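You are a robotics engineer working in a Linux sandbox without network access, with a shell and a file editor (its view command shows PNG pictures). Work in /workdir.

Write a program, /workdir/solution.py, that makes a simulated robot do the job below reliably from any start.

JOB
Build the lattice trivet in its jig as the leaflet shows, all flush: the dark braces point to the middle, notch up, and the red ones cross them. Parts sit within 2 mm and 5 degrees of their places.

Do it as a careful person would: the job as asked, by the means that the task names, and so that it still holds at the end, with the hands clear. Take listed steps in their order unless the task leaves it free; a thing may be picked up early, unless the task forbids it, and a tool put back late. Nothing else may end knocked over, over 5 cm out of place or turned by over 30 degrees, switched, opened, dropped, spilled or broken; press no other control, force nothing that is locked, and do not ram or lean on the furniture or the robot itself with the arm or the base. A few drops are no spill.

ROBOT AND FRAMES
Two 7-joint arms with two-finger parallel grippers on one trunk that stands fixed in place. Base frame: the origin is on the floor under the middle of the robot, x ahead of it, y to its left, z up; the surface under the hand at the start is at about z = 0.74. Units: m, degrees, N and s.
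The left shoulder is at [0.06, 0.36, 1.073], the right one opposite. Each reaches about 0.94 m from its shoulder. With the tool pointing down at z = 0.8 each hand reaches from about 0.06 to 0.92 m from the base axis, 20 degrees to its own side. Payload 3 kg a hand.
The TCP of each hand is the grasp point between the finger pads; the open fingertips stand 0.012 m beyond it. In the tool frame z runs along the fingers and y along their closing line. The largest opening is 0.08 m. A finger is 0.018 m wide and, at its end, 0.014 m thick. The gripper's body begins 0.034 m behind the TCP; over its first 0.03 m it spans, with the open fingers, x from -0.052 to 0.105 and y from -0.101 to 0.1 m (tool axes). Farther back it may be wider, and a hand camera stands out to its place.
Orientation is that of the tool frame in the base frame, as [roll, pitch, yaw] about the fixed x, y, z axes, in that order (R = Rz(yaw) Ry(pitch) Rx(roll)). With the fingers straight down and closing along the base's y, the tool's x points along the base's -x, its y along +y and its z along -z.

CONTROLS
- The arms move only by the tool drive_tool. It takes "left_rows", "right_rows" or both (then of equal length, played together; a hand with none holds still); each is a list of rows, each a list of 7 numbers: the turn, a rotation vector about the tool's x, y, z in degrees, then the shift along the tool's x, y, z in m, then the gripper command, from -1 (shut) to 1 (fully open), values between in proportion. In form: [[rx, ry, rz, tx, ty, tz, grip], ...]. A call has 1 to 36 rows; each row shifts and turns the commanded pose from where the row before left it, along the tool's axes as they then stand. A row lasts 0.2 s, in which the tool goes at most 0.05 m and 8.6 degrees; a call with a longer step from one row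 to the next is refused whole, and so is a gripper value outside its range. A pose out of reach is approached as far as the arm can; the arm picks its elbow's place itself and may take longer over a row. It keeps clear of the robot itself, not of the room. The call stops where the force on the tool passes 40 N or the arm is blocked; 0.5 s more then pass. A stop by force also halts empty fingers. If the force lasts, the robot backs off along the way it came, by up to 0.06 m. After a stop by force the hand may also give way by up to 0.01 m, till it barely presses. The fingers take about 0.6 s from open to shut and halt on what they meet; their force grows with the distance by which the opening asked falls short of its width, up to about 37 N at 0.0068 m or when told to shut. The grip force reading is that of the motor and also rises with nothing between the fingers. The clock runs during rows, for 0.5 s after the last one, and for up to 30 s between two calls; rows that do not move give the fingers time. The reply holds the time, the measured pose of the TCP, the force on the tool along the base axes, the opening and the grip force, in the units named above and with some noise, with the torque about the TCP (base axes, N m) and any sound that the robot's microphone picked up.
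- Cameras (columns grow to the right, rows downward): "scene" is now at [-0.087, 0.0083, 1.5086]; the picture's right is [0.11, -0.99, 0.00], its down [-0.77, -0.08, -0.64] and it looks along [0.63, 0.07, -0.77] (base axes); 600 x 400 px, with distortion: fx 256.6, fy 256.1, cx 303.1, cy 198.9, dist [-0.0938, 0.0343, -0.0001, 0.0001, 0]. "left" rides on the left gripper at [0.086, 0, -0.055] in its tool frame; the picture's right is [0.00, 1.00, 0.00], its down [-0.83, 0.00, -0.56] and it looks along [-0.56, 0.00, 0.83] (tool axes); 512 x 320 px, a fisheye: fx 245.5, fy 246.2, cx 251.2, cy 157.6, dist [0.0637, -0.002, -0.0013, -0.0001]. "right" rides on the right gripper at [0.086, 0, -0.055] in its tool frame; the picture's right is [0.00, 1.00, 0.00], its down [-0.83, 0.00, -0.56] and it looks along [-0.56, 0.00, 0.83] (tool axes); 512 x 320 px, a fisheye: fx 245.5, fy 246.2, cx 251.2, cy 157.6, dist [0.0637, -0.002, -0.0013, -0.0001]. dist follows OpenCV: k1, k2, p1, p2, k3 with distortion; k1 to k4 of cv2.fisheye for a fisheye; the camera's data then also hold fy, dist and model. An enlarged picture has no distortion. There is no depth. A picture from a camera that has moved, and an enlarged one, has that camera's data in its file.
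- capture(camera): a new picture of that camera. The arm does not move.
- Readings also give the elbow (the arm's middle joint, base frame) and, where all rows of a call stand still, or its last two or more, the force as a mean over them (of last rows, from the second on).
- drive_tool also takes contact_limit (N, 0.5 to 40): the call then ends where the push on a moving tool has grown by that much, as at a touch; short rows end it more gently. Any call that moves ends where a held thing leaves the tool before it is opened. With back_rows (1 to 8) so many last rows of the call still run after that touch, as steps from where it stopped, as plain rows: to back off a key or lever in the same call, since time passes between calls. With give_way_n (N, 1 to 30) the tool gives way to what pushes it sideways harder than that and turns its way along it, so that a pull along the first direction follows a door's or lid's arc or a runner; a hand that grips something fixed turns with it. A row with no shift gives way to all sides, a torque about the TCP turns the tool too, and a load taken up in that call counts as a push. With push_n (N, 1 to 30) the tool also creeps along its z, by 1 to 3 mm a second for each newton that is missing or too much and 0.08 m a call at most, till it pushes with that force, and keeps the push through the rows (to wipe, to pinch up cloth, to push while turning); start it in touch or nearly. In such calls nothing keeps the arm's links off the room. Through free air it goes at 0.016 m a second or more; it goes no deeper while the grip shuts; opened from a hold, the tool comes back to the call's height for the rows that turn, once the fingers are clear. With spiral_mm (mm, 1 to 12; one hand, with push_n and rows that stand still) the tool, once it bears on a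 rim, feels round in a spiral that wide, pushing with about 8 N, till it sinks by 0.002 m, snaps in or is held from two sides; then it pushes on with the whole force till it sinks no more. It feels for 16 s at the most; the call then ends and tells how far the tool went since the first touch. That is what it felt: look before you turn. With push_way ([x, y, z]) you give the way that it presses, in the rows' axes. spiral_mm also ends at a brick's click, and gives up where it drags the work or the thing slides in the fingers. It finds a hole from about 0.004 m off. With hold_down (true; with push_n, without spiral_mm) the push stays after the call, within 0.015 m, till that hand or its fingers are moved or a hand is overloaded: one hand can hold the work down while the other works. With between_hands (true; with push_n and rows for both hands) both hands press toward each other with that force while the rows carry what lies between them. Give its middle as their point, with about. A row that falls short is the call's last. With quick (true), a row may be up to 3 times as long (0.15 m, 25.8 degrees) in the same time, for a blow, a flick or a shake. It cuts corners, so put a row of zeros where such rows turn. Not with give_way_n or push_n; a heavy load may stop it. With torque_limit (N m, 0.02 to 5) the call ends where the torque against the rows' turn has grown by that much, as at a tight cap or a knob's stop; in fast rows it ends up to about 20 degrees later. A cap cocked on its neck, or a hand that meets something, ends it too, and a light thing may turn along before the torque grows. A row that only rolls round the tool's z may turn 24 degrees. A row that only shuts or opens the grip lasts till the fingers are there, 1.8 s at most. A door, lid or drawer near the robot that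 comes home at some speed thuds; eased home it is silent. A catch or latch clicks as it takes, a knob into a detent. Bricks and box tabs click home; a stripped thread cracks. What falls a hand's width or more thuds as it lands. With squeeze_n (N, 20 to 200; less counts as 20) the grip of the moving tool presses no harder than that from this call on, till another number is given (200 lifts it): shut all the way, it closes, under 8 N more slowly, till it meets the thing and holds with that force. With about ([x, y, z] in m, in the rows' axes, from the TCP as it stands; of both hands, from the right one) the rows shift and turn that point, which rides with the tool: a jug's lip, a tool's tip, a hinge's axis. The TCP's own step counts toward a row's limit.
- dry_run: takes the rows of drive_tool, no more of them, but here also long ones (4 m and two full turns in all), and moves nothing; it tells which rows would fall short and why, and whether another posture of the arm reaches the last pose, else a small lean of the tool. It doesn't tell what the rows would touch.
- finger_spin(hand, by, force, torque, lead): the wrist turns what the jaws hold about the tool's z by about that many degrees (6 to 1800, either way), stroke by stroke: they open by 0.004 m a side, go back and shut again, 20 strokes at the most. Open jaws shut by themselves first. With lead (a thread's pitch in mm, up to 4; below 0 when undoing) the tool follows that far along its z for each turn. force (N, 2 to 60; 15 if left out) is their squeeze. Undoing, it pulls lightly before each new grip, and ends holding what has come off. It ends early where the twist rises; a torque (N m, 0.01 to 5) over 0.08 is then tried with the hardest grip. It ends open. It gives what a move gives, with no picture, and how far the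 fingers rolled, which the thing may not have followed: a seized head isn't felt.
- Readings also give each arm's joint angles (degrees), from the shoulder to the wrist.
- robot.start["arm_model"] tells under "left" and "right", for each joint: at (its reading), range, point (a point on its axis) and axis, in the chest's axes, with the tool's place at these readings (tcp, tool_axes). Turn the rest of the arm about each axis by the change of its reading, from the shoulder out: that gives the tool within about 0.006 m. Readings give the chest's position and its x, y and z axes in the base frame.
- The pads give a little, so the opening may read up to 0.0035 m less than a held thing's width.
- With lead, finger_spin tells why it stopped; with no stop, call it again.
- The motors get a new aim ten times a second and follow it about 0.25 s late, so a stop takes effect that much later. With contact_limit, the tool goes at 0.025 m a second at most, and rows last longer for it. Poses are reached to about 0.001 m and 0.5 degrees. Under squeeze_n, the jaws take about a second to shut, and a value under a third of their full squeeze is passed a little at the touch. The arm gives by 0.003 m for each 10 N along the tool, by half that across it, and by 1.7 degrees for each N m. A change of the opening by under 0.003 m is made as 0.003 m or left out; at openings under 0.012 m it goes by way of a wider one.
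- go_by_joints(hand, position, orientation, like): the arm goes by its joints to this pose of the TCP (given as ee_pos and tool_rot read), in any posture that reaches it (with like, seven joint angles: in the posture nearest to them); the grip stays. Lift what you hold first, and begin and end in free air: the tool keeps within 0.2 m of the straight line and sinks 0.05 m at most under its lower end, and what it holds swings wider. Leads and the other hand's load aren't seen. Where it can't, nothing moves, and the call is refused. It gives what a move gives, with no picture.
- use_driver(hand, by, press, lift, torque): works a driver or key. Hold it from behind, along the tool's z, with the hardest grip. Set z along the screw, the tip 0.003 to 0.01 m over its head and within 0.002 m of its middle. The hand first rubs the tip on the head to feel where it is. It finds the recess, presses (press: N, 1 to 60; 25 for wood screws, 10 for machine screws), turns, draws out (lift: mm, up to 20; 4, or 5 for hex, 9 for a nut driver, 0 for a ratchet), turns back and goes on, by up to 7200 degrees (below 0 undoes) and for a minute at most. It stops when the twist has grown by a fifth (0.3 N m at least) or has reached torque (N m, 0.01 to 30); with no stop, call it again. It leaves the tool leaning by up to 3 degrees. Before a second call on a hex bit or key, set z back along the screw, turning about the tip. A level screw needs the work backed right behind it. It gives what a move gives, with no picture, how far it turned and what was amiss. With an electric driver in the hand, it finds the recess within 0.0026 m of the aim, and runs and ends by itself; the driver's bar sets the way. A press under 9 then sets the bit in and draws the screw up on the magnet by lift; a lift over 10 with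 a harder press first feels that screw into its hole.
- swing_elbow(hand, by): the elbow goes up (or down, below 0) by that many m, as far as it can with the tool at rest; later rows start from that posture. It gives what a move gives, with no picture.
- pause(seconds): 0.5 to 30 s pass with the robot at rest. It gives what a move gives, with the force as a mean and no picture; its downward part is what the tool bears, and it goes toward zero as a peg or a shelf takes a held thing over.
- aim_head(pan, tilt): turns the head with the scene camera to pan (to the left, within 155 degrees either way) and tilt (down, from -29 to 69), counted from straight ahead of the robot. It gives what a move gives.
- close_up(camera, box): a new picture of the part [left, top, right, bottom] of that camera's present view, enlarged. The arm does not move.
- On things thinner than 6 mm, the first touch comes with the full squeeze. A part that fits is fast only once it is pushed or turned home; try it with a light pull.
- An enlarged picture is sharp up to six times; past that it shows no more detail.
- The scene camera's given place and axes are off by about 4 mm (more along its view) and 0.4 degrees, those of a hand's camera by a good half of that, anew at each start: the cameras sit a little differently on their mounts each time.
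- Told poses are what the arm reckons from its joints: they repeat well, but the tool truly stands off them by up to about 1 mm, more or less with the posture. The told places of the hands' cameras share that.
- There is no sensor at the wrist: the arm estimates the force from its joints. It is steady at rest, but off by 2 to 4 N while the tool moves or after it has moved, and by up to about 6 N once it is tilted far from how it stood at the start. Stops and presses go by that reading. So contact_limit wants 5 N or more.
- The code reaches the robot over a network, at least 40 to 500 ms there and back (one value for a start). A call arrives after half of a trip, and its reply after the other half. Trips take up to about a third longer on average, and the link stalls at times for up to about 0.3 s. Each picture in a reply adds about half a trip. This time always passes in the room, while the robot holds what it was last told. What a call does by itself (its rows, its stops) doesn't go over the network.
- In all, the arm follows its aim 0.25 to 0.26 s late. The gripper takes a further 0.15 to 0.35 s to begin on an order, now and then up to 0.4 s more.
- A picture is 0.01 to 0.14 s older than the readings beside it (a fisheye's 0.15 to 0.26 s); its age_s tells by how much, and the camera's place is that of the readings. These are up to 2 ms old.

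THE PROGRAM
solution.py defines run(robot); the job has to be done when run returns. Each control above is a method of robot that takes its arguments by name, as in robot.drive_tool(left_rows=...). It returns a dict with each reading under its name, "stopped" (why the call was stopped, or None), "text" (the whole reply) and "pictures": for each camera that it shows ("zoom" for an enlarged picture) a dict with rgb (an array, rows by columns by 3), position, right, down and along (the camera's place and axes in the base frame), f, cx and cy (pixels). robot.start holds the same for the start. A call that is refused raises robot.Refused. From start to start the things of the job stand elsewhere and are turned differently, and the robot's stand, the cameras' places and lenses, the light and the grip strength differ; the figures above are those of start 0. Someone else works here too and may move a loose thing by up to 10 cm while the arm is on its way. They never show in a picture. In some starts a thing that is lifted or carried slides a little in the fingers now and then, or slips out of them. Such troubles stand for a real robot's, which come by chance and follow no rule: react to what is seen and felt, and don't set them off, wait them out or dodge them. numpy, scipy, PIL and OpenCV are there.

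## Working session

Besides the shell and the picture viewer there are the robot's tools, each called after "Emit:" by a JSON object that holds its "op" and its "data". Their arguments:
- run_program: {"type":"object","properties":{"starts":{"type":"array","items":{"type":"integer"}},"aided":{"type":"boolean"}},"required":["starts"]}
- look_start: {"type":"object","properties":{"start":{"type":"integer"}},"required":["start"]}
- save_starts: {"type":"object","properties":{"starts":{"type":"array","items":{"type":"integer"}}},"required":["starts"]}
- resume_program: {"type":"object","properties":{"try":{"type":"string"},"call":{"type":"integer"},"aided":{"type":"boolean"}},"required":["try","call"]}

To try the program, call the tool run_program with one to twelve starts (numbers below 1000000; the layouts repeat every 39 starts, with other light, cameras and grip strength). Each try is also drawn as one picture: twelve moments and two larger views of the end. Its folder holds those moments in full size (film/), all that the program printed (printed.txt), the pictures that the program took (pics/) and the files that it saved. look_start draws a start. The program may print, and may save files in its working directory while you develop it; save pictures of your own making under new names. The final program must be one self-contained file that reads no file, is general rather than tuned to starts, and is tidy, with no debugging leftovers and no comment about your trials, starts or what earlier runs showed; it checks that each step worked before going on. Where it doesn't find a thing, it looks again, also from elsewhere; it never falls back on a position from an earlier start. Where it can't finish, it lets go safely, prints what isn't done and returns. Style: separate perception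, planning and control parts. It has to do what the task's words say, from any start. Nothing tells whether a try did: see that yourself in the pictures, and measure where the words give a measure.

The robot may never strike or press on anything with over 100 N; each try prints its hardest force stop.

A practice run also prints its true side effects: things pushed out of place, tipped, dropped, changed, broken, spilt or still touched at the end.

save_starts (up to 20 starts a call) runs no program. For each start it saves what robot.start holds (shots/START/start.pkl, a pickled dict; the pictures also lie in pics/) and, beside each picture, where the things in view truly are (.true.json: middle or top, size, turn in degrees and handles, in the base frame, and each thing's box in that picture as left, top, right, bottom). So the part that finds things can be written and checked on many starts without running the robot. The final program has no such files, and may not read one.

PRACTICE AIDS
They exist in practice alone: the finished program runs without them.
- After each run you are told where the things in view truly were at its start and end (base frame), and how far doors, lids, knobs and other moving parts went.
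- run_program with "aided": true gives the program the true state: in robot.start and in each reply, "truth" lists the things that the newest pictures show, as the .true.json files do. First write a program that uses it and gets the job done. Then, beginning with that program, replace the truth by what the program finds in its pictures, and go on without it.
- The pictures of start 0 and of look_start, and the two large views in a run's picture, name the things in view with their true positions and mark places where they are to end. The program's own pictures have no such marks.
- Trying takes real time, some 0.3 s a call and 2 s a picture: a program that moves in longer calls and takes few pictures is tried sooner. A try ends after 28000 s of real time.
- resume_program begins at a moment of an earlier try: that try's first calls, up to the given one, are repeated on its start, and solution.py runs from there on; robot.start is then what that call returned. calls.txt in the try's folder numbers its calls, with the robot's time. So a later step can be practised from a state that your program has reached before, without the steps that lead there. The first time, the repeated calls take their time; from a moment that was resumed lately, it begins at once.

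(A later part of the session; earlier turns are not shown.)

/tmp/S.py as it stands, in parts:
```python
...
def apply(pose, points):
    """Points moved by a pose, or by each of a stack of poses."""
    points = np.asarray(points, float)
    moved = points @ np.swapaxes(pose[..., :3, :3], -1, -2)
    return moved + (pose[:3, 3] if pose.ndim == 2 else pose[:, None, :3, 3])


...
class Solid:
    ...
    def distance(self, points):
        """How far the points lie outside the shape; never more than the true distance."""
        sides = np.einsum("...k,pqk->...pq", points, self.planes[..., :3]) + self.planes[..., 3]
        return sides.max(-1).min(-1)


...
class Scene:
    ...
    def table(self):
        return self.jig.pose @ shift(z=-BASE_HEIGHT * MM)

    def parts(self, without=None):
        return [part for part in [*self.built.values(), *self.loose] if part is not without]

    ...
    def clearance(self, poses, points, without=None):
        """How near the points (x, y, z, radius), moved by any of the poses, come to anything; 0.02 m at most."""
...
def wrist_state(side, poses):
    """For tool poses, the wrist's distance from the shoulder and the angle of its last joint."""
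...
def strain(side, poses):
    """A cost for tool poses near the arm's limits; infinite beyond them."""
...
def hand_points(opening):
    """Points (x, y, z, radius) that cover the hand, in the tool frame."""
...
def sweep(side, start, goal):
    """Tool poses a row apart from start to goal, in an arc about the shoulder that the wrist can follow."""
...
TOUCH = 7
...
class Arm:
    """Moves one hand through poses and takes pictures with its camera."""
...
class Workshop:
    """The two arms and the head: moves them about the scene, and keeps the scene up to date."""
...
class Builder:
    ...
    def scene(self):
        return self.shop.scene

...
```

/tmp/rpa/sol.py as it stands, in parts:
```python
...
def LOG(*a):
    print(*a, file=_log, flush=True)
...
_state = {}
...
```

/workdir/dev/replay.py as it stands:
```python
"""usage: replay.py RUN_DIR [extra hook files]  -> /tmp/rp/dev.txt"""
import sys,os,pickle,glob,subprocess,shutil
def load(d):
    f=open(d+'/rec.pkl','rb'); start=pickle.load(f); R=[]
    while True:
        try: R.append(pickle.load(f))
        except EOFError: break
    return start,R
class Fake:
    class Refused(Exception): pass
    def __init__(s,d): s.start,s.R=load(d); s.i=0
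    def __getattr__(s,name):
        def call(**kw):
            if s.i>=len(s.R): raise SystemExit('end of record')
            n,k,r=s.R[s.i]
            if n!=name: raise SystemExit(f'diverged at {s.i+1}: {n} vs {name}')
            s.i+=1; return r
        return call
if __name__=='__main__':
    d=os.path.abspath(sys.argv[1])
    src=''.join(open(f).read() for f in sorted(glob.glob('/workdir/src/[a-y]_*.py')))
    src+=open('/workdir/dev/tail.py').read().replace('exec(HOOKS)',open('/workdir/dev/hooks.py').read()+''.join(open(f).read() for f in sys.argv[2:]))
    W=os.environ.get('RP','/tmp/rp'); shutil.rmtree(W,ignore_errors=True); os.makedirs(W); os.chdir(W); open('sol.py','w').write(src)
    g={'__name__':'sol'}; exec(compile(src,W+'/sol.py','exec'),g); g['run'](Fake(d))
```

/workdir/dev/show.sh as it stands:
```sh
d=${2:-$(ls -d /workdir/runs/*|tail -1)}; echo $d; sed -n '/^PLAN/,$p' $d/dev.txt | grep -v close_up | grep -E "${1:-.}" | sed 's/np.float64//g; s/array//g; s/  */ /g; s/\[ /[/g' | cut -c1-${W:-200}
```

View /tmp/m.png

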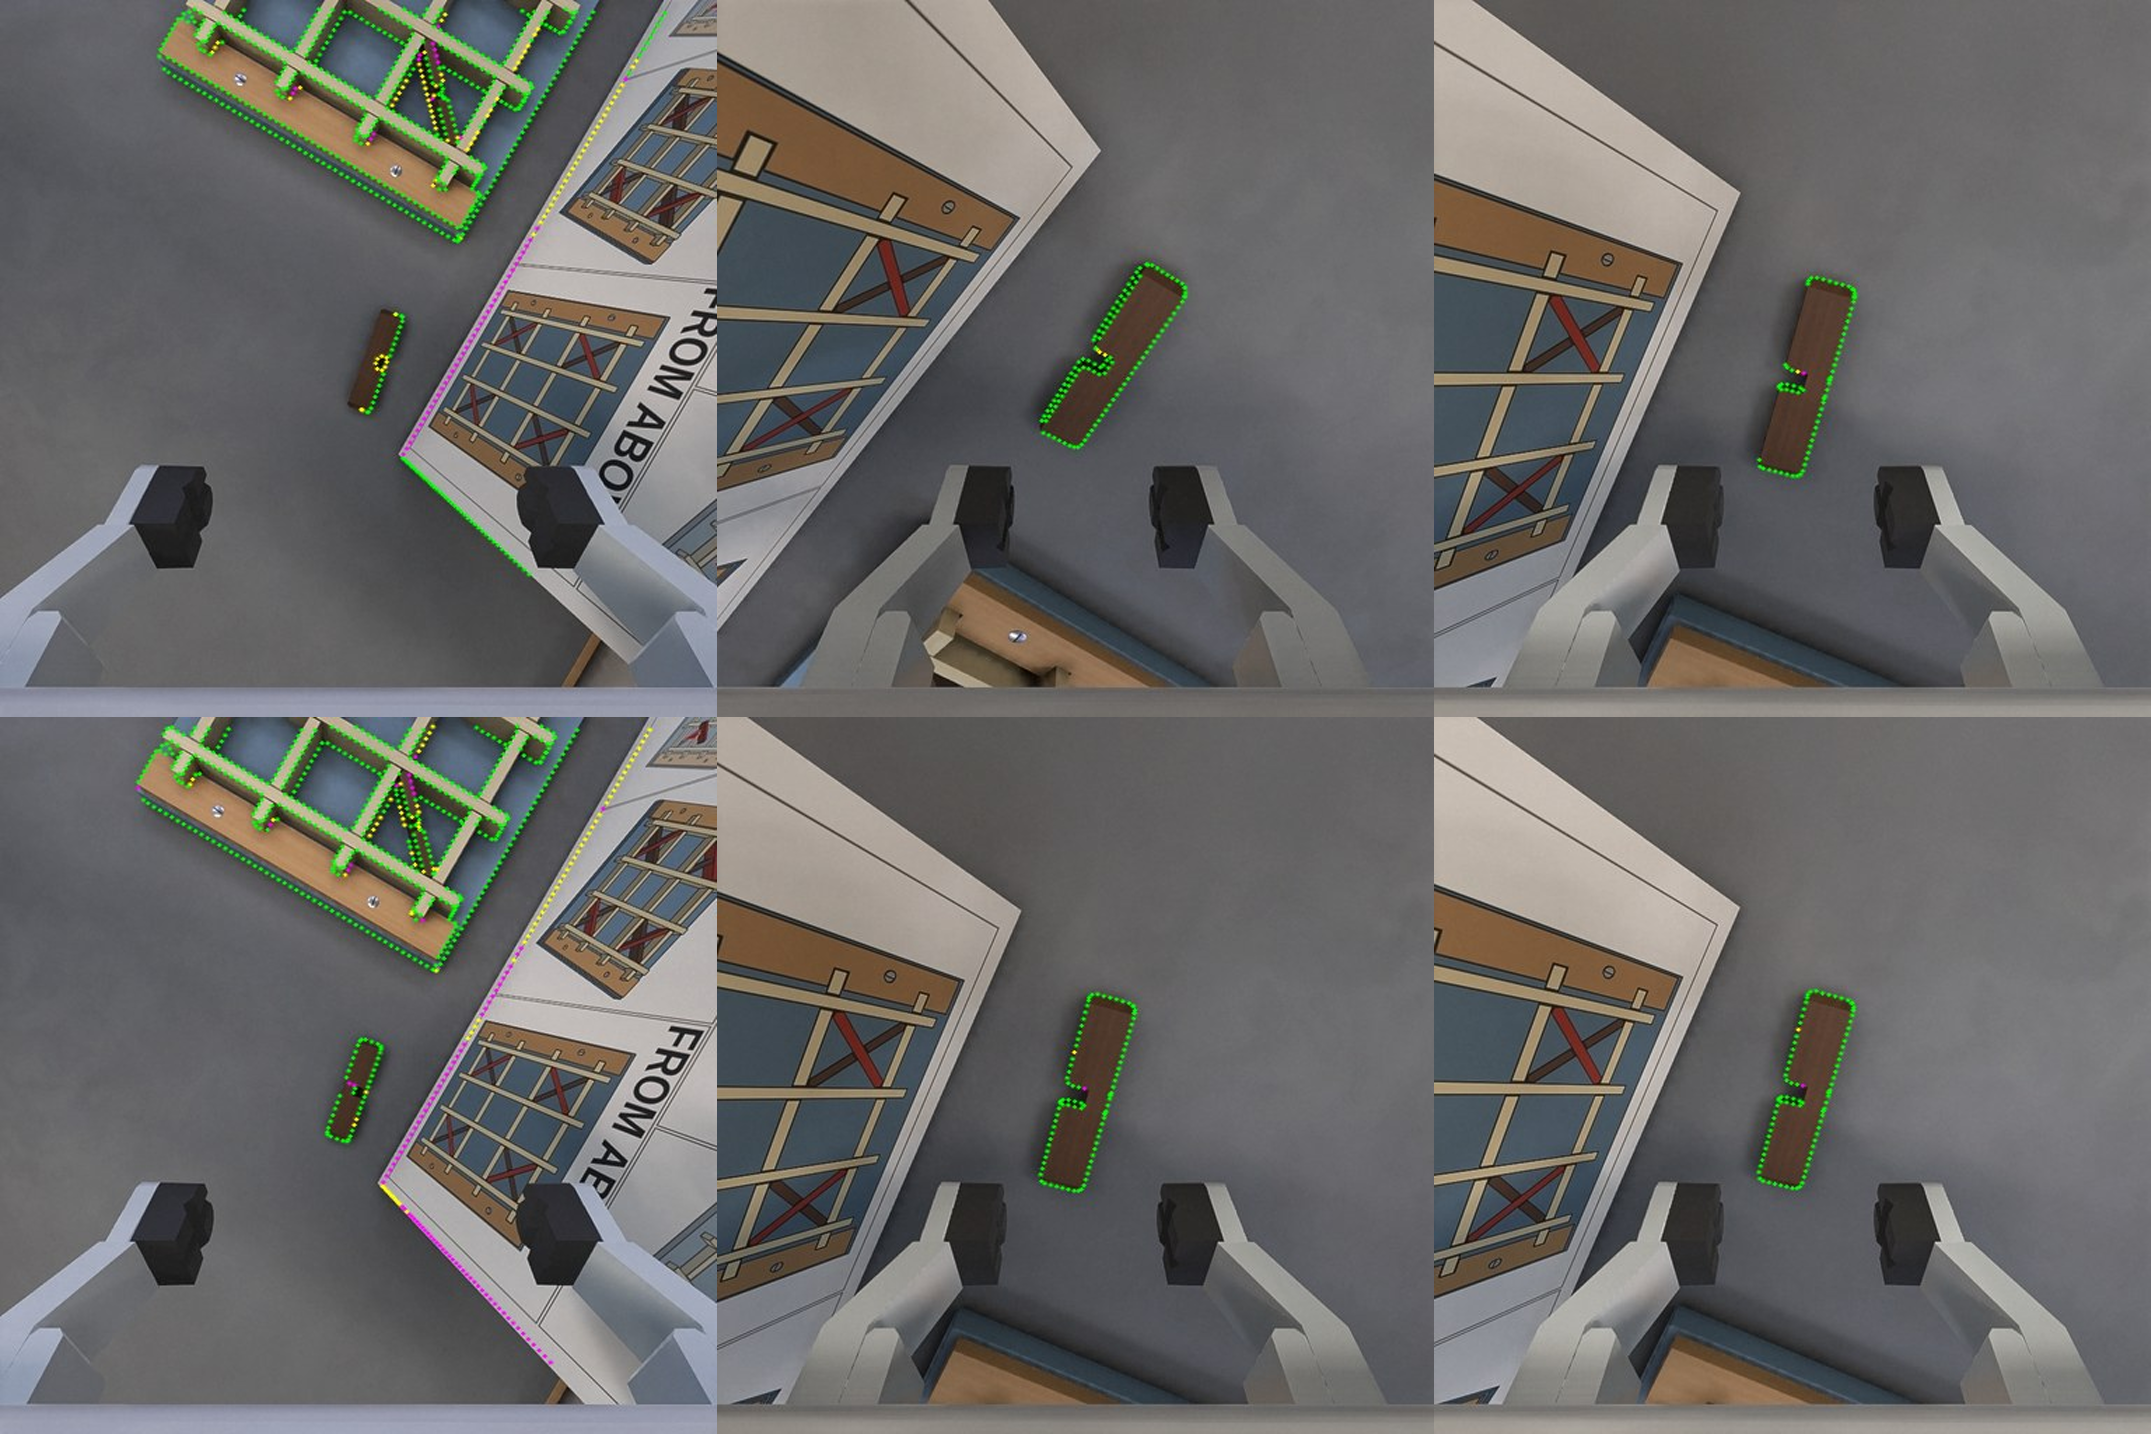

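```bash
cd /workdir; ls runs/019_start1/o03[23]*; python3 - <<'E'
import cv2,numpy as np
a=cv2.imread('runs/019_start1/o0322_survey.jpg'); print(a.shape)
b=cv2.imread('runs/019_start1/o0325_survey.jpg')
h,w=a.shape[:2]
a=a[int(h*.05):int(h*.55),int(w*.4):int(w*.85)]
a=cv2.resize(a,None,fx=1.6,fy=1.6,interpolation=cv2.INTER_CUBIC); b=cv2.resize(b,(a.shape[0],a.shape[0]))
cv2.imwrite('/tmp/m.png',np.hstack([a,b]))
E
W=200 bash dev/show.sh . runs/019_start3 | awk '/#39[0-9]/,/#429/' | head -70;  W=200 bash dev/show.sh . runs/019_start1 | awk '/PLAN dark brace 4/,/PLAN red brace 1/' | head -120
```

```text
runs/019_start1/o0322_survey.jpg
runs/019_start1/o0325_survey.jpg
runs/019_start1/o0331_settle.jpg
(687, 1763, 3)
 #390 t=732.8 r n=1 [562.2 46.6 772.1] [-179.8, 0.3, -44.9] F [1.4, 0.3, 0.8] w 0.0134 
 #391 t=733.8 r n=2 [562.4 46.5 800.5] [-179.8, 0.3, -44.9] F [2.1, -0.1, -1.3] w 0.0134 
 #392 t=734.8 r n=2 [562. 46.6 802.2] [-179.8, 0.3, -44.9] F [1.8, -0.7, -1.8] w 0.0 
 #393 t=737.7 r n=11 [562.9 46.8 780.7] [-179.8, 0.3, -44.9] F [2.3, -1.2, 2.2] w 0.0 stopped in row 11 (right hand): the force on the tool changed by as much as was asked; the
 PRESSED -0.1 right 0.1
 #394 t=738.7 r n=2 [562.3 46.7 800.6] [-179.8, 0.3, -44.9] F [2.1, 0.6, -2.0] w 0.0 
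PLAN dark brace 4 r 2.88 d0[726,-256]-78 pick [180, 7, 102] put [562.11 -77.38] [180, 7, -135] 23
 #395 t=746.7 r n=36 [722.3 -236.7 808.7] [-179.8, 6.2, 112.9] F [1.5, -0.4, -0.4] w 0.0231 
 #396 t=748.7 r n=7 [726.3 -253.7 809.1] [-179.7, 6.6, 102.4] F [0.9, -1.3, -0.5] w 0.0231 
 SETTLE [-0.5 1.09 0.17 0. 0. -0.12] 0 0.95
PLAN dark brace 4 r 3.62 d0[727,-255]-78 pick [180, 14, 102] put [562.11 -77.38] [-180, 14, -135] 23
 #398 t=750.3 r n=3 [727.4 -251.4 809.9] [-180.0, 13.7, 102.3] F [1.2, -1.0, -0.6] w 0.0231 
 SETTLE [-0.27 -0.09 0.17 0. 0. 0.12] 0 0.97
 #400 t=751.6 r n=2 [726.4 -251.5 791.5] [-180.0, 13.7, 102.3] F [1.4, -1.0, -0.3] w 0.0231 
 #401 t=752.8 r n=3 [726.5 -251.2 782.6] [-180.0, 13.7, 102.3] F [2.0, -1.0, 0.0] w 0.0231 
 #402 t=755.1 r n=7 [727. -251.7 764.5] [179.8, 13.6, 102.3] F [2.2, -0.2, -0.8] w 0.0231 stopped in row 7 (right hand): the force on the tool changed by as much as was asked; the 
 #403 t=756.6 r n=1 [726.9 -251.5 764.8] [-179.6, 13.9, 102.4] F [1.7, -0.8, -0.7] w 0.0061 
 #404 t=757.6 r n=3 [727. -251.4 815. ] [-179.9, 13.9, 102.4] F [1.3, 0.1, -1.2] w 0.0 stopped in row 3 (right hand): the held thing left the tool; the commanded pose is now the
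SETBACK a dark brace is not in the right hand
 #405 t=758.6 r n=2 [727.1 -251.4 814.8] [-179.9, 13.9, 102.4] F [1.1, -0.1, -1.2] w 0.0 
 #406 t=764.9 r n=29 [352. -861.1 930.6] [-179.7, 0.0, 119.9] F [4.0, -0.6, -1.2] w 0.0 
 #407 t=765.8 r n=1 [350. -860.1 930.2] [-179.7, 0.1, 119.9] F [3.3, -0.2, -1.0] w 0.0 
 #408 aim_head 
 #409 capture 
SURVEY head leaflet [169.98 -78.44 -0.24] jig 0.95 missing [0, 0, 0] r180[797,299]-7 r180[599,327]-9 r180[657,381]2 r180[531,402]-10 d270[740,-254]-79
 #416 t=777.6 r n=28 [745.5 -285.5 946.2] [179.9, -34.2, 120.3] F [2.8, -3.0, -2.1] w 0.08 
 #417 t=778.4 r n=1 [747.6 -286.4 945.1] [179.9, -34.2, 120.3] F [1.1, -1.9, -0.7] w 0.08 
SURVEY hand leaflet [169.98 -78.44 -0.24] jig 0.88 missing [0, 0, 0] d0[744,-252]-80
NOTE check proud [] gone [] [0.94 0.94 0.94 0.95 0.93 0.87 0.8 0.62 0.85 0.87 0.93]
PLAN dark brace 4 rF 3.11 d0[744,-252]-80 pick [180, -12, -50] put [637.54 -269.77] [180, -12, 0] 36
 #419 t=791.3 r n=36 [740.4 -239. 812.4] [180.0, -12.9, -56.0] F [2.6, -1.8, -0.7] w 0.0355 
 #420 t=793.0 r n=6 [739.8 -237.3 806.4] [179.9, -11.9, -49.2] F [1.6, -0.5, 0.0] w 0.0355 
 SETTLE [0.33 -4.13 -0.04 0. 0. 0.01] 270 0.96
PLAN dark brace 4 rF 3.45 d270[740,-254]-79 pick [180, -24, -64] put [637.54 -269.77] [180, -24, -30] 39
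 #422 t=798.9 r n=7 [735.6 -235.5 804.6] [179.6, -23.7, -64.1] F [1.9, -1.8, 0.0] w 0.0395 
 SETTLE [-0.26 0.27 0.2 0. 0. -0.09] 270 0.96
 #424 t=800.1 r n=2 [735.1 -234.9 785.7] [179.6, -23.7, -64.0] F [1.6, -0.2, 0.5] w 0.0395 
 #425 t=801.3 r n=3 [735.6 -235.6 777.9] [179.6, -23.7, -64.0] F [2.4, -2.2, 0.3] w 0.0395 
 #426 t=802.4 r n=3 [735.6 -234.7 777. ] [179.6, -23.7, -64.0] F [2.0, -0.6, -0.6] w 0.0395 
 #427 t=804.5 r n=7 [735.5 -234.6 760.2] [179.7, -23.7, -64.0] F [1.9, -0.9, -0.8] w 0.0395 stopped in row 7 (right hand): the force on the tool changed by as much as was asked; the 
SETBACK the fingers met something beside a dark brace
 #428 t=805.7 r n=3 [735.4 -234.8 803.2] [179.6, -23.7, -64.1] F [2.2, 0.1, -0.7] w 0.0395 
 #429 t=813.4 r n=36 [356.5 -859.9 930.5] [180.0, -0.3, 121.3] F [2.8, -0.2, -0.9] w 0.0395 
PLAN dark brace 4 rF 14.91 d0[934,-281]-64 pick [-163, -35, -29] put [635.57 -317.91] [180, -36, 120] 37
 #462 t=875.1 r n=25 [939.9 -304.7 816.3] [-162.8, -34.7, -28.1] F [0.5, -2.4, -1.0] w 0.037 
 #463 t=875.9 r n=1 [939.2 -307.6 817.9] [-162.8, -34.8, -28.2] F [0.9, -1.6, -1.1] w 0.037 
 SETTLE [1.13 0.45 0.1 0. 0. -0.64] 0 0.76
 #465 t=877.5 r n=2 [939.4 -308. 798.4] [-162.7, -34.7, -28.7] F [2.0, -2.5, 0.5] w 0.037 
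 #466 t=878.7 r n=3 [939.8 -308.1 788.4] [-162.7, -34.7, -28.7] F [1.4, -1.8, 0.2] w 0.037 
 #467 t=880.8 r n=7 [940. -308.5 768.9] [-162.7, -34.7, -28.7] F [1.0, -1.2, 0.7] w 0.037 
 #468 t=882.1 r n=1 [941.1 -308.3 772.4] [-162.6, -34.9, -28.8] F [-0.2, -1.8, 5.2] w 0.0 
 #469 t=884.0 r n=1 [941.1 -308.3 772.5] [-162.6, -34.9, -28.8] F [0.6, -1.9, -0.3] w 0.037 
SETBACK the right fingers did not close on a dark brace
 #470 t=885.2 r n=3 [940. -307.9 811.9] [-162.7, -34.8, -28.9] F [0.8, -2.9, -1.7] w 0.037 
 #471 t=893.1 r n=36 [495.8 -832.1 904.6] [-176.8, -6.7, 162.3] F [0.0, 0.7, -1.2] w 0.037 
 #472 t=897.0 r n=16 [353.7 -864.5 927.1] [179.8, -0.4, 120.5] F [2.0, -1.1, -0.3] w 0.037 
 #473 t=897.9 r n=1 [349.3 -860.5 930.5] [179.8, -0.3, 120.5] F [1.1, -1.5, -1.5] w 0.037 
 #474 aim_head 
 #475 capture 
SURVEY head leaflet [162.65 -21.87 1.45] jig 0.93 missing [0, 0, 0] r180[776,389]-7 r180[524,287]-16 r180[586,419]-10 r180[791,442]-19 d90[916,-305]-20
 #482 t=913.2 r n=36 [823.7 -509.9 946. ] [-179.8, -25.9, -55.6] F [-1.4, -2.3, 0.2] w 0.0801 
 #483 t=917.5 r n=18 [897.8 -305.3 950.3] [-180.0, -33.9, 0.0] F [0.0, -2.6, -0.4] w 0.0801 
 #484 t=918.4 r n=1 [900.4 -307.8 948.1] [-180.0, -33.9, 0.0] F [-0.4, -1.1, -0.1] w 0.0801 
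SURVEY hand leaflet [162.65 -21.87 1.45] jig 0.99 missing [0, 0, 0] d90[918,-306]-20
NOTE check proud [] gone [] [0.97 0.96 0.93 0.91 0.92 0.95 0.63 0.81 0.85 0.77 0.74]
PLAN dark brace 4 rF 5.21 d90[918,-306]-20 pick [180, -36, -5] put [637.01 -367.91] [180, -36, 180] 39
 #486 t=924.2 r n=2 [900.5 -308.1 947.8] [-180.0, -33.9, 0.0] F [-0.4, -1.2, -0.2] w 0.0801 
 #487 t=932.1 r n=36 [514.5 -815.1 931.9] [179.9, -7.6, 176.2] F [1.0, -0.3, -0.4] w 0.0801 
 #488 t=936.5 r n=18 [353.2 -863.6 927.2] [179.8, -0.2, 120.5] F [0.9, -1.8, -0.4] w 0.0801 
 #489 t=937.4 r n=1 [349.5 -859.6 929.7] [179.8, -0.2, 120.5] F [0.8, -1.0, -1.9] w 0.0801 
 #490 t=945.3 r n=36 [848.3 -500.8 835.9] [-179.6, -28.0, -56.0] F [-0.5, -2.4, 0.0] w 0.0389 
 #491 t=949.4 r n=17 [920.9 -306.3 810.3] [180.0, -36.3, -5.2] F [1.5, -2.4, 0.1] w 0.0389 
 #492 t=950.2 r n=1 [923.8 -310.2 807.7] [-179.9, -36.3, -5.3] F [-0.8, -1.0, -0.8] w 0.0389 
 SETTLE [-0. -0.15 -0.06 0. 0. -0.06] 90 0.92
 #494 t=951.8 r n=2 [923.6 -310.2 787.6] [-180.0, -36.3, -5.3] F [1.1, -2.3, 0.4] w 0.0389 
 #495 t=953.1 r n=3 [924.4 -310.2 778.5] [-180.0, -36.3, -5.3] F [0.8, -2.8, 0.7] w 0.0389 
 #496 t=955.1 r n=7 [924.4 -309.6 757.3] [-180.0, -36.3, -5.2] F [1.9, -1.9, 0.0] w 0.0389 
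 #497 t=956.6 r n=1 [924.4 -309.7 757.5] [180.0, -36.3, -5.3] F [1.7, -2.5, 0.5] w 0.016 
 #498 t=957.9 r n=3 [924.8 -310.6 808.1] [-180.0, -36.3, -5.2] F [1.1, -1.9, -0.4] w 0.016 
 #499 t=965.6 r n=35 [630.6 -369.7 808.1] [179.7, -36.0, -179.7] F [0.6, 0.7, 2.4] w 0.016 
 #500 t=966.5 r n=1 [629.6 -367.6 809.2] [179.7, -36.0, -179.6] F [0.5, -0.9, 0.7] w 0.016 
 SIGHT h [0.59 0.27 0.07 -1.45 -0.27 0.67] arm [0. 0. 0. 0.] part-goal [1.03 51.46 0.68 -1.02 -1.1 -0.27] sup 0.95 0.0 lat [0. 0. 0.]
 #502 t=968.2 r n=3 [630.9 -367.8 777.4] [-179.7, -36.0, -178.5] F [-1.2, -1.2, 1.2] w 0.016 
 #503 t=970.9 r n=11 [631.2 -368.2 757.3] [-179.7, -36.0, -178.5] F [-0.3, -1.9, 2.4] w 0.016 stopped in row 10 (right hand): the force on the tool changed by as much as was asked; the
 RELEASE
 #504 t=972.2 r n=1 [630.7 -368.2 757.3] [-179.7, -36.0, -178.5] F [-0.2, -1.1, 2.3] w 0.0291 
 #505 t=973.5 r n=3 [630.6 -368.2 805.9] [-179.7, -36.0, -178.5] F [-0.8, -1.1, 0.6] w 0.0291 
PLAN dark brace 4 rH 1.33 d90[638,-368]-180 pick [180, 20, -180] put [450. 0.] [133, 14, 166] 33
 #506 t=976.7 r n=12 [610.9 -367.8 806.7] [179.9, 19.9, -179.5] F [0.9, -2.1, -1.1] w 0.033 
 SETTLE [2.38 0.02 -0.16 0. 0. 0.32] 90 0.98
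 #508 t=978.1 r n=2 [608. -368.2 787.1] [179.9, 19.9, -179.0] F [0.4, -1.7, 0.3] w 0.033 
 #509 t=979.4 r n=3 [609.3 -368.1 777.5] [179.9, 19.9, -179.0] F [1.3, -0.4, 1.2] w 0.033 
 #510 t=981.5 r n=7 [609.2 -367.9 756.9] [179.9, 19.9, -179.0] F [0.6, -0.8, 0.7] w 0.033 
 #511 t=982.8 r n=1 [609.2 -367.9 756.9] [179.9, 19.9, -179.0] F [0.6, -0.9, 0.8] w 0.0157 
 #512 t=984.1 r n=3 [609. -368. 808.6] [179.9, 19.9, -179.0] F [1.2, -1.4, -1.4] w 0.0157 
 #513 t=989.9 r n=16 [421.3 -11.5 891.9] [133.2, 13.9, 166.2] F [4.6, -1.4, 0.0] w 0.0157 
 #514 t=990.7 r n=1 [423.4 -8.6 889.1] [133.2, 13.9, 166.2] F [3.4, -1.4, 1.9] w 0.0157 
 SIGHT h [-0.57 0.26 -0.23 0.23 0.33 0.29] arm [-0.46 0.3 -0.22 -0.02] part-goal [-0.2 -0.76 0.3 0.06 0.06 0.8 ] sup 0.85 0.93 lat [0.41 0.1 -0.05]
 #516 t=992.9 r n=2 [423.1 -8.5 889.1] [132.5, 14.3, 165.5] F [2.7, -1.1, 0.9] w 0.0157 
 #517 t=1000.8 l n=36 [609.2 367.3 959.7] [149.2, 9.4, 73.9] F [-0.9, 1.2, 0.7] w 0.021 
 #518 t=1006.5 l n=25 [519.6 90.5 975. ] [133.6, 13.8, -14.0] F [4.1, -2.9, -0.2] w 0.021 
 #519 t=1007.4 l n=1 [516.6 88.9 970. ] [133.5, 13.8, -14.0] F [1.5, -2.5, -0.6] w 0.021 
 #520 t=1009.1 l n=5 [484.3 25.3 906.2] [133.5, 13.8, -14.0] F [1.7, -3.6, -0.3] w 0.021 
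 #521 t=1011.6 l n=9 [476.4 9.6 889.5] [133.5, 13.8, -14.0] F [0.6, -1.2, 0.2] w 0.021 
 #522 t=1012.5 r n=1 [423.1 -8.4 889. ] [132.6, 14.3, 165.5] F [3.1, -0.7, -0.2] w 0.0157 
 #523 t=1013.8 l n=1 [476.5 9.8 889.6] [133.5, 13.8, -14.0] F [0.7, -1.1, 0.1] w 0.0064 
 RELEASE
 #524 t=1015.0 r n=1 [423.1 -8.5 889.1] [132.6, 14.3, 165.5] F [3.1, -0.8, -0.1] w 0.0308 
 #525 t=1016.9 r n=6 [381.6 -88.9 967.4] [132.6, 14.3, 165.5] F [4.1, -0.8, -0.1] w 0.0308 
 #526 t=1018.0 r n=2 [381.7 -88.8 967.4] [132.6, 14.3, 165.5] F [4.0, -0.6, -0.1] w 0.0308 
 #527 t=1025.9 r n=36 [354.5 -859.6 925.5] [179.6, -0.2, 120.5] F [1.0, 0.3, 0.1] w 0.0308 
 #528 t=1027.0 r n=1 [349.9 -860.2 929.8] [179.6, -0.2, 120.5] F [1.1, 0.0, -0.6] w 0.0308 
 #529 go_by_joints 
 UNWOUND right [-58.1, 15.5, -1.8, 120.4, 0.8, 44.3, -0.4] [0.35 -0.86 0.93]
 #530 t=1030.3 l n=2 [476.5 9.7 889.7] [133.5, 13.8, -14.0] F [1.3, -3.1, 1.0] w 0.0064 
 #531 t=1038.3 l n=36 [474.9 3.8 814. ] [179.7, 20.4, 119.9] F [-1.0, 0.0, 0.7] w 0.0064 
 #532 t=1039.2 l n=1 [474.9 3.8 814. ] [179.7, 20.4, 119.9] F [-1.0, -0.2, 0.7] w 0.0064 
 SIGHT h [-44.68 12.88 29.82 -43.11 127.15 -119.42] arm [0.91 0.11 -0.53 -0.01] part-goal [-37.43 -43.57 -68.83 -26.25 46.39 112.66] sup 0.96 0.83 lat [0.43 -0.01 0.1 ]
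 #534 t=1041.4 l n=3 [475.1 3.4 782. ] [-179.9, 20.2, 120.5] F [-0.2, 0.2, 1.1] w 0.0064 
 #535 t=1043.9 l n=11 [474.9 3.1 762.5] [-179.9, 20.2, 120.5] F [-1.0, -1.8, 1.5] w 0.0064 stopped in row 9 (left hand): the force on the tool changed by as much as was asked; the c
 RELEASE
 #536 t=1045.2 l n=1 [474.9 3.2 762.5] [-179.9, 20.2, 120.5] F [-0.6, -1.5, 0.5] w 0.0193 
 #537 t=1046.4 l n=3 [475.2 3.1 805. ] [-179.8, 20.2, 120.5] F [-0.9, 0.8, 1.0] w 0.0193 
PLAN dark brace 4 r 0.32 d0[488,-19]-60 pick [180, 0, -60] put [613.48 -27. ] [180, 0, -135] 23
 #538 t=1047.5 l n=2 [475.3 3.2 804.8] [-179.9, 20.2, 120.4] F [-0.9, 0.7, 1.0] w 0.0193 
 #539 t=1055.5 l n=36 [346.3 860.2 924.7] [-179.7, -0.1, -120.1] F [-0.2, -1.5, -0.8] w 0.0193 
 #540 t=1056.4 l n=1 [350.3 859.4 930.2] [-179.7, -0.1, -119.6] F [0.4, -0.8, 0.2] w 0.0193 
 #541 go_by_joints 
 UNWOUND left [-58.2, 15.6, -1.8, 120.3, 1.0, 44.3, -0.7] [0.35 0.86 0.93]
 #542 t=1066.9 r n=36 [489. -19.2 813.3] [-179.9, 0.3, -59.7] F [1.5, -1.7, 0.4] w 0.0227 
 #543 t=1067.8 r n=1 [488.2 -19. 811.2] [-179.9, 0.3, -59.7] F [1.5, -1.0, 1.6] w 0.0227 
 SETTLE [-2.2 0.24 -0.42 0. 0. -0.06] 0 0.93
 #545 t=1069.3 r n=2 [486.5 -17.1 791.9] [-179.9, 0.3, -59.7] F [-0.5, -1.5, 0.3] w 0.0227 
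 #546 t=1070.6 r n=3 [486.6 -17.5 780.8] [-179.9, 0.3, -59.7] F [-0.4, -0.8, 0.9] w 0.0227 
 #547 t=1072.7 r n=7 [487.3 -17.1 761.6] [-179.9, 0.3, -59.7] F [0.2, -0.9, 1.8] w 0.0227 
 #548 t=1073.9 r n=1 [487.2 -17.2 761.7] [-179.9, 0.3, -59.7] F [0.1, -0.9, 1.8] w 0.0067 
 #549 t=1075.2 r n=3 [486.9 -17.5 813.9] [-179.9, 0.3, -59.7] F [0.1, -0.4, -1.1] w 0.0067 
 #550 t=1079.1 r n=16 [613.4 -27.4 813.7] [179.9, 0.5, -135.2] F [-1.7, 0.0, -0.2] w 0.0067 
 SIGHT h [0.03 0.43 0.36 0.07 0.21 0.13] arm [0.16 -0.95 -0.38 -0.09] part-goal [0.49 0.73 40.11 -0.08 0.24 -0.27] sup 0.96 0.9 lat [0.4 0.13 -0.02]
 HEIGHTS [40.27 39.96] 40.1
 #552 t=1081.8 r n=2 [612.8 -26. 813.6] [179.9, 4.3, -135.2] F [0.0, -1.1, -0.8] w 0.0067 
 #553 t=1083.7 r n=6 [613.3 -26.1 796.2] [179.9, 4.3, -135.2] F [0.2, -1.1, 1.7] w 0.0067 
 SIGHT h [-0. 0.48 0.42 0.11 0.19 0.09] arm [-0.06 -0.76 -0.59 -0.02] part-goal [-1.41 -0.48 22.8 -0.03 4.02 -0.3 ] sup 0.94 0.89 lat [0.51 0.15 -0.01]
 HEIGHTS [25.33 20.28] 22.8
 #555 t=1086.7 r n=3 [612.2 -26.5 796.7] [179.9, 4.2, -135.2] F [1.4, -0.9, 0.8] w 0.0067 
 #556 t=1088.0 r n=3 [613.5 -26.4 796. ] [179.9, 4.3, -135.2] F [0.3, -1.8, 0.2] w 0.0067 
 LINED 0 [-0.34 -0.1 0.03 -0.02 -0.03 0.19]
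 #557 t=1089.1 r n=2 [613.9 -26.7 790.3] [179.9, 4.3, -135.2] F [-0.6, -1.2, 1.0] w 0.0067 
 #558 t=1090.8 r n=5 [613.4 -26.4 785.8] [179.9, 0.5, -135.2] F [-0.3, -1.2, -0.3] w 0.0067 
 SIGHT h [0.13 0.49 0.34 0.11 0.26 0.09] arm [-0.03 -0.96 -0.73 -0.06] part-goal [-0.29 -0.03 12.58 -0.06 0.12 -0.25] sup 0.98 0.9 lat [0.12 -0.06 0.03]
 HEIGHTS [12.66 12.51] 12.6
 #560 t=1094.9 r n=7 [613.8 -26.6 773.5] [179.8, 0.5, -135.2] F [-0.6, -2.1, 1.5] w 0.0067 stopped in row 7 (right hand): the force on the tool changed by as much as was asked; the 
 RELEASE
 #561 t=1096.5 r n=1 [613.8 -26.6 773.5] [179.8, 0.5, -135.2] F [-0.3, -2.1, 0.7] w 0.0126 
 #562 t=1097.6 r n=2 [613.2 -27.2 801.9] [179.8, 0.5, -135.1] F [0.8, -0.3, -0.5] w 0.0126 
 #563 t=1098.7 r n=2 [613.1 -26.9 803.8] [179.8, 0.0, -135.1] F [-0.1, -1.1, -0.6] w 0.0 
 #564 t=1101.8 r n=11 [613.6 -26.5 781.2] [179.8, 0.1, -135.2] F [0.0, -0.7, 0.7] w 0.0 stopped in row 11 (right hand): the force on the tool changed by as much as was asked; the
 PRESSED -0.9 right 0.1
 #565 t=1102.9 r n=2 [612.9 -26.9 801.7] [179.8, 0.1, -135.1] F [-0.3, -1.2, -1.3] w 0.0 
PLAN red brace 1 l 2.61 r180[524,287]-16 pick [180, 0, -16] put [737.18 96.94] [180, 0, 135] 23
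```

View /tmp/m.png

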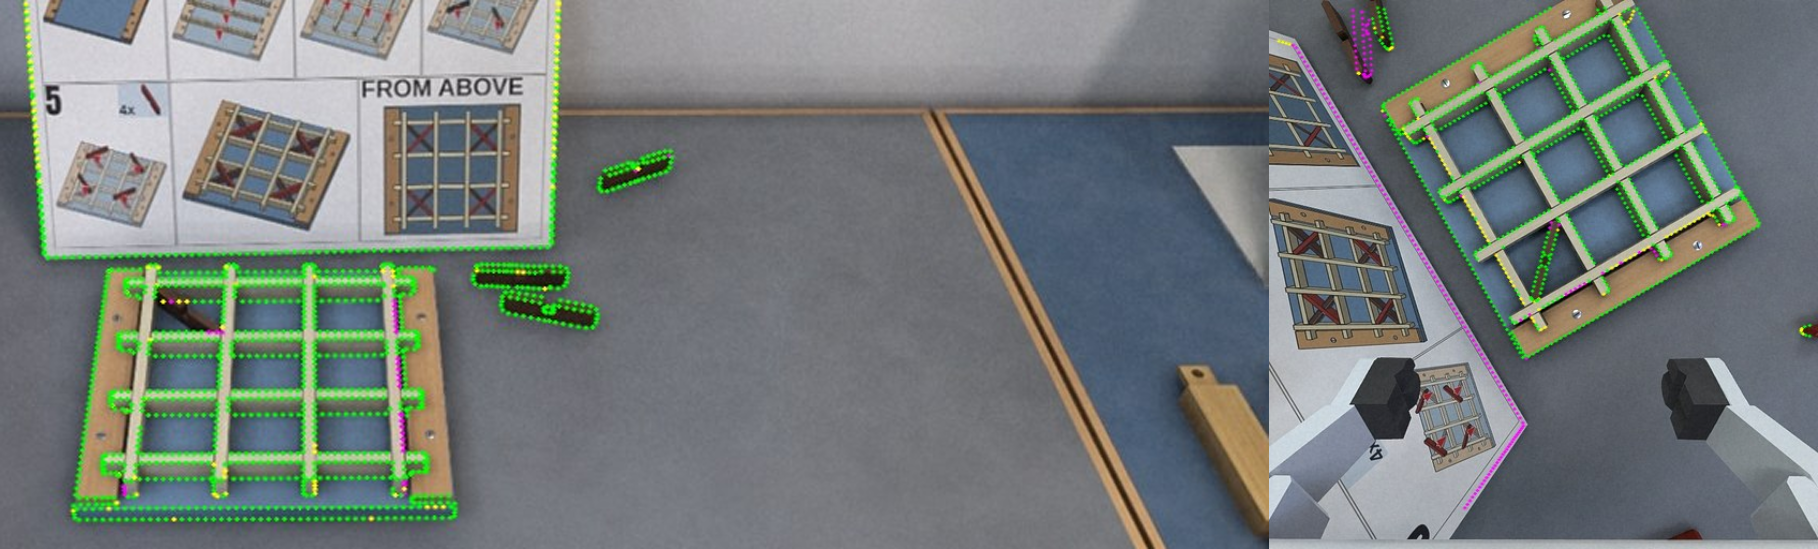

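```bash
cd /workdir; ls /tmp/*.py; cat dev/lib.py | head -60; cat > /tmp/h1.py <<'E'
_old_lower = Arm.lower
def _lower(self, depth, force=TOUCH):
    r = _old_lower(self, depth, force)
    if r and _state['robot'].n in (402, 427):
        s=_state['shop'].scene; pts=hand_points(self.opening); m=apply(self.pose, pts[:,:3])
        for b in [s.leaflet, s.jig]+s.parts():
            d=b.solid.distance(apply(inv(b.pose), m))-pts[:,3]
            if d.min()<.02: LOG("DBG", getattr(b,'kind',[None])[0], d.min()*1e3, pts[d.argmin()]*1e3)
        LOG("DBG table", (m[:,2]-pts[:,3]).min()-s.table[2,3])
    return r
Arm.lower=_lower
_oi=Workshop.__init__
def _wi(self, robot): _oi(self, robot); _state['shop']=self
Workshop.__init__=_wi
_ot=Workshop.travel
def _tr(self, arm, goal):
    try: _ot(self, arm, goal)
    except Setback:
        p=sweep(arm.side, arm.aim, goal); LOG("DBG", np.c_[wrist_state(arm.side,p)][::4], strain(arm.side,p), self.scene.clearance(p, arm.points), self.scene.clearance([arm.aim,goal], arm.points)); raise SystemExit
Workshop.travel=_tr
E
time python3 dev/replay.py runs/019_start3 /tmp/h1.py; grep -A18 DBG /tmp/rp/dev.txt | grep -v '#' | cut -c1-220 | head -60
```

```text
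/tmp/S.py
/tmp/e1.py
/tmp/h.py
/tmp/h_dump.py
/tmp/m.py
/tmp/m2.py
/tmp/m3.py
/tmp/sub.py
/tmp/t1.py
/tmp/t10.py
/tmp/t11.py
/tmp/t12.py
/tmp/t13.py
/tmp/t2.py
/tmp/t3.py
/tmp/t4.py
/tmp/t5.py
/tmp/t6.py
/tmp/t7.py
/tmp/t8.py
/tmp/t9.py
/tmp/th.py
/tmp/th1.py
/tmp/th2.py
/tmp/ts.py
/tmp/v.py
/tmp/x.py
/tmp/y.py
import glob,pickle,types,sys,time,json
import numpy as np,cv2
from PIL import Image
def source(): return ''.join(open(f).read() for f in sorted(glob.glob('/workdir/src/[a-y]_*.py')))
open('/tmp/S.py','w').write(source()); sys.path.insert(0,'/tmp')
import S
from S import *
np.set_printoptions(precision=3,suppress=True,linewidth=200)
def overlay(view,targets,bodies,scale=2,gain=1.3):
    im=np.clip((view.rgb-S.BLACK_LEVEL)*gain,0,255).astype(np.uint8); im=cv2.resize(im,None,fx=scale,fy=scale,interpolation=cv2.INTER_CUBIC)
    for t in targets:
        o=Outline(view,t,bodies)
        if not len(o.points): continue
        off,cl=o.measure(2.0)
        for p,a,c in zip(o.pixels(),off,cl):
            col=(0,255,0) if abs(a)<.7 and c>.3 else (255,255,0) if abs(a)<1.5 and c>.3 else (255,0,255)
            q=((p+.5)*scale-.5)*16; cv2.circle(im,(int(q[0]),int(q[1])),14,col,-1,cv2.LINE_AA,4)
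    return im
def montage(ims,cols,out):
    h=max(i.shape[0] for i in ims);w=max(i.shape[1] for i in ims); W=np.zeros((h*((len(ims)+cols-1)//cols),w*cols,3),np.uint8)
    for k,i in enumerate(ims):
        if i.ndim==2: i=np.dstack([i]*3)
        W[(k//cols)*h:(k//cols)*h+i.shape[0],(k%cols)*w:(k%cols)*w+i.shape[1]]=i
    Image.fromarray(W).save(out)
STARTS=[1,2,3,5,6,7,8,11,12,13,18,19]
def collected(s): return pickle.load(open(f'/workdir/runs/006_start{s}/log.pkl','rb'))['log']
750, in call
    r = getattr(self._robot, name)(**kw)
  File "/workdir/dev/replay.py", line 16, in call
    if n!=name: raise SystemExit(f'diverged at {s.i+1}: {n} vs {name}')
                ^^^^^^^^^^^^^^^^^^^^^^^^^^^^^^^^^^^^^^^^^^^^^^^^^^^^^^^
SystemExit: diverged at 397: close_up vs drive_tool

real	0m48.480s
user	1m2.156s
sys	0m0.533s
```

```bash
cd /workdir; cat /tmp/h_dump.py; cat /tmp/ts.py; cat /tmp/t13.py | head -60; grep -n "PLAN dark brace 4" /tmp/rp/dev.txt; ls data
```

```text
import os
_dump=[]
_mh=Scene.measure_hold
def _mh2(s,view,tool,load):
    d=dict(n=_state["robot"].n,place=_state["place"],rgb=(view.rgb-BLACK_LEVEL).astype(np.uint8),f=view.focal,c=view.centre,mount=view.camera.local.copy(),pose=tool.parent.pose.copy(),
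           opening=view.blockers[0].solid.high[1]*2-0.056,kind=load.kind.name,hold=load.local.copy(),nominal=_state["carry"].hold,jig=s.jig.pose,leaflet=s.leaflet.pose,
           built={k:(p.kind.name,p.local) for k,p in s.built.items()},loose=[(p.kind.name,p.local) for p in s.loose],first=_state.pop("fresh",False))
    r=_mh(s,view,tool,load); d["result"]=r; _dump.append(d)
    pickle.dump(_dump,open(os.environ["OUT"],"wb")) if d["first"] else None
    return r
Scene.measure_hold=_mh2
_wrap(Builder,"pick_up",lambda r,*a:_state.__setitem__("fresh",True))
import atexit; atexit.register(lambda:pickle.dump(_dump,open(os.environ["OUT"],"wb")))
def _save(*a,**k): pass
import sys,re; sys.path.insert(0,'/workdir/dev')
from lib import *
from replay import load
def desc(s, p): return f"{p.kind.name[0]}{p.stance}{'!' if s.is_stray(p) else ''}{(p.pose[:3 if s.is_stray(p) else 2, 3] * 1e3).round().astype(int).tolist()}{round(heading(p.pose))}".replace(" ", "")
def heads(run):
    start,R=load(run); out=[]
    for i,(n,k,r) in enumerate(R):
        if n=='capture' and k['camera']=='scene': out.append((i+7,stitch([R[j][2]['pictures']['zoom'] for j in range(i+1,i+7)])))
    return out
if __name__=='__main__':
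  places=leaflet_steps()
  for k in sys.argv[1:]:
    run=f'/workdir/runs/018_start{k}'; L=open(run+'/dev.txt').read()
    jigs=[np.array(m.split(),float) for m in re.findall(r'CAL .* jig \[(.*?)\]',L)]; J=twist(np.mean(jigs,0))
    presses=[]; n=0
    for l in L.split('\n'):
        m=re.match(r'\s+#(\d+)',l)
        if m: n=int(m.group(1))
        if l.startswith('PLAN'): name=' '.join(l.split()[1:4])
        if 'PRESSED' in l and abs(float(l.split()[1]))<1.6: presses.append((n,name))
    err=np.eye(4); s=None
    for n,pic in heads(run)[:4]:
        view=View(pic,Frame(err,Frame(camera_pose(pic)))); t=time.time()
        if s is None:
            jig=find_jig(view,0.74); seen=jig.pose; jig.local=J; s=Scene(jig)
            view.camera.local = inv(view.camera.parent.pose) @ jig.pose @ inv(seen) @ view.camera.pose
            s.find_table(view); s.leaflet=find_leaflet(view,s.table,jig)
        s.built={p.name:Part(p.kind,p.pose,s.lattice) for p in places if any(m<n and nm==p.name for m,nm in presses)}
        s.align(view,view.camera,HEAD_DOUBT); err=view.camera.local
        s.find_table(view); s.leaflet=find_leaflet(view,s.table,s.jig); s.find_loose_parts(view,s.middle,s.half_size)
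        print(k,n,'%.0fs'%(time.time()-t),'err',untwist(err).round(1),'table',(s.half_size*1e3).round(),'leaf',untwist(inv(s.table)@s.leaflet.pose)[[0,1,5]].round(1),'jig %.2f'%support(view,s.jig,s.bodies()),[s.missing(q) for q in KINDS])
        print('    ',' '.join(desc(s,p)+'(%.2f)'%support(view,p,s.bodies()) for p in s.loose))
        if s.built: print('     built',np.array([support(view,p,s.bodies()) for p in s.built.values()]).round(2),len(s.built),s.check_built(view),len(s.built))
        Image.fromarray(overlay(view,s.bodies(),s.bodies(),1)).save(f'/tmp/sv{k}_{n}.png')
import sys; sys.path.insert(0,'/workdir/dev')
from lib import *
for s in STARTS:
    jp,lp,E,P=pickle.load(open(f'/workdir/dev/layout{s}.pkl','rb'))
    out=[]
    for n,p in P:
        side='left' if p[1,3]>0 else 'right'; d=p[:2,3]-shoulder(side)[:2]; r=norm(d); a=(heading(p)-np.degrees(np.arctan2(d[1],d[0]))+90)%180-90
        rel=(p[:2,3]-jp[:2,3])*1e3
        if r>.77: out.append(f'{n[0]} r={r*1e3:.0f} a={a:.0f} rel=({rel[0]:.0f},{rel[1]:.0f})')
    R=np.array([(p[:2,3]-jp[:2,3])*1e3 for n,p in P])
    print(s,(jp[:2,3]*1e3).round(),'x',R[:,0].min().round(),R[:,0].max().round(),'y',R[:,1].min().round(),R[:,1].max().round(),' | '.join(out))
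535:PLAN dark brace 4 r 2.88 d0[726,-256]-78 pick [180, -7, -78] put [562.11 -77.38] [180, -7, -135] 23
holds0.pkl
holds1.pkl
holds2.pkl
holds3.pkl
holds4.pkl
holds5.pkl
holds6.pkl
holds7.pkl
```

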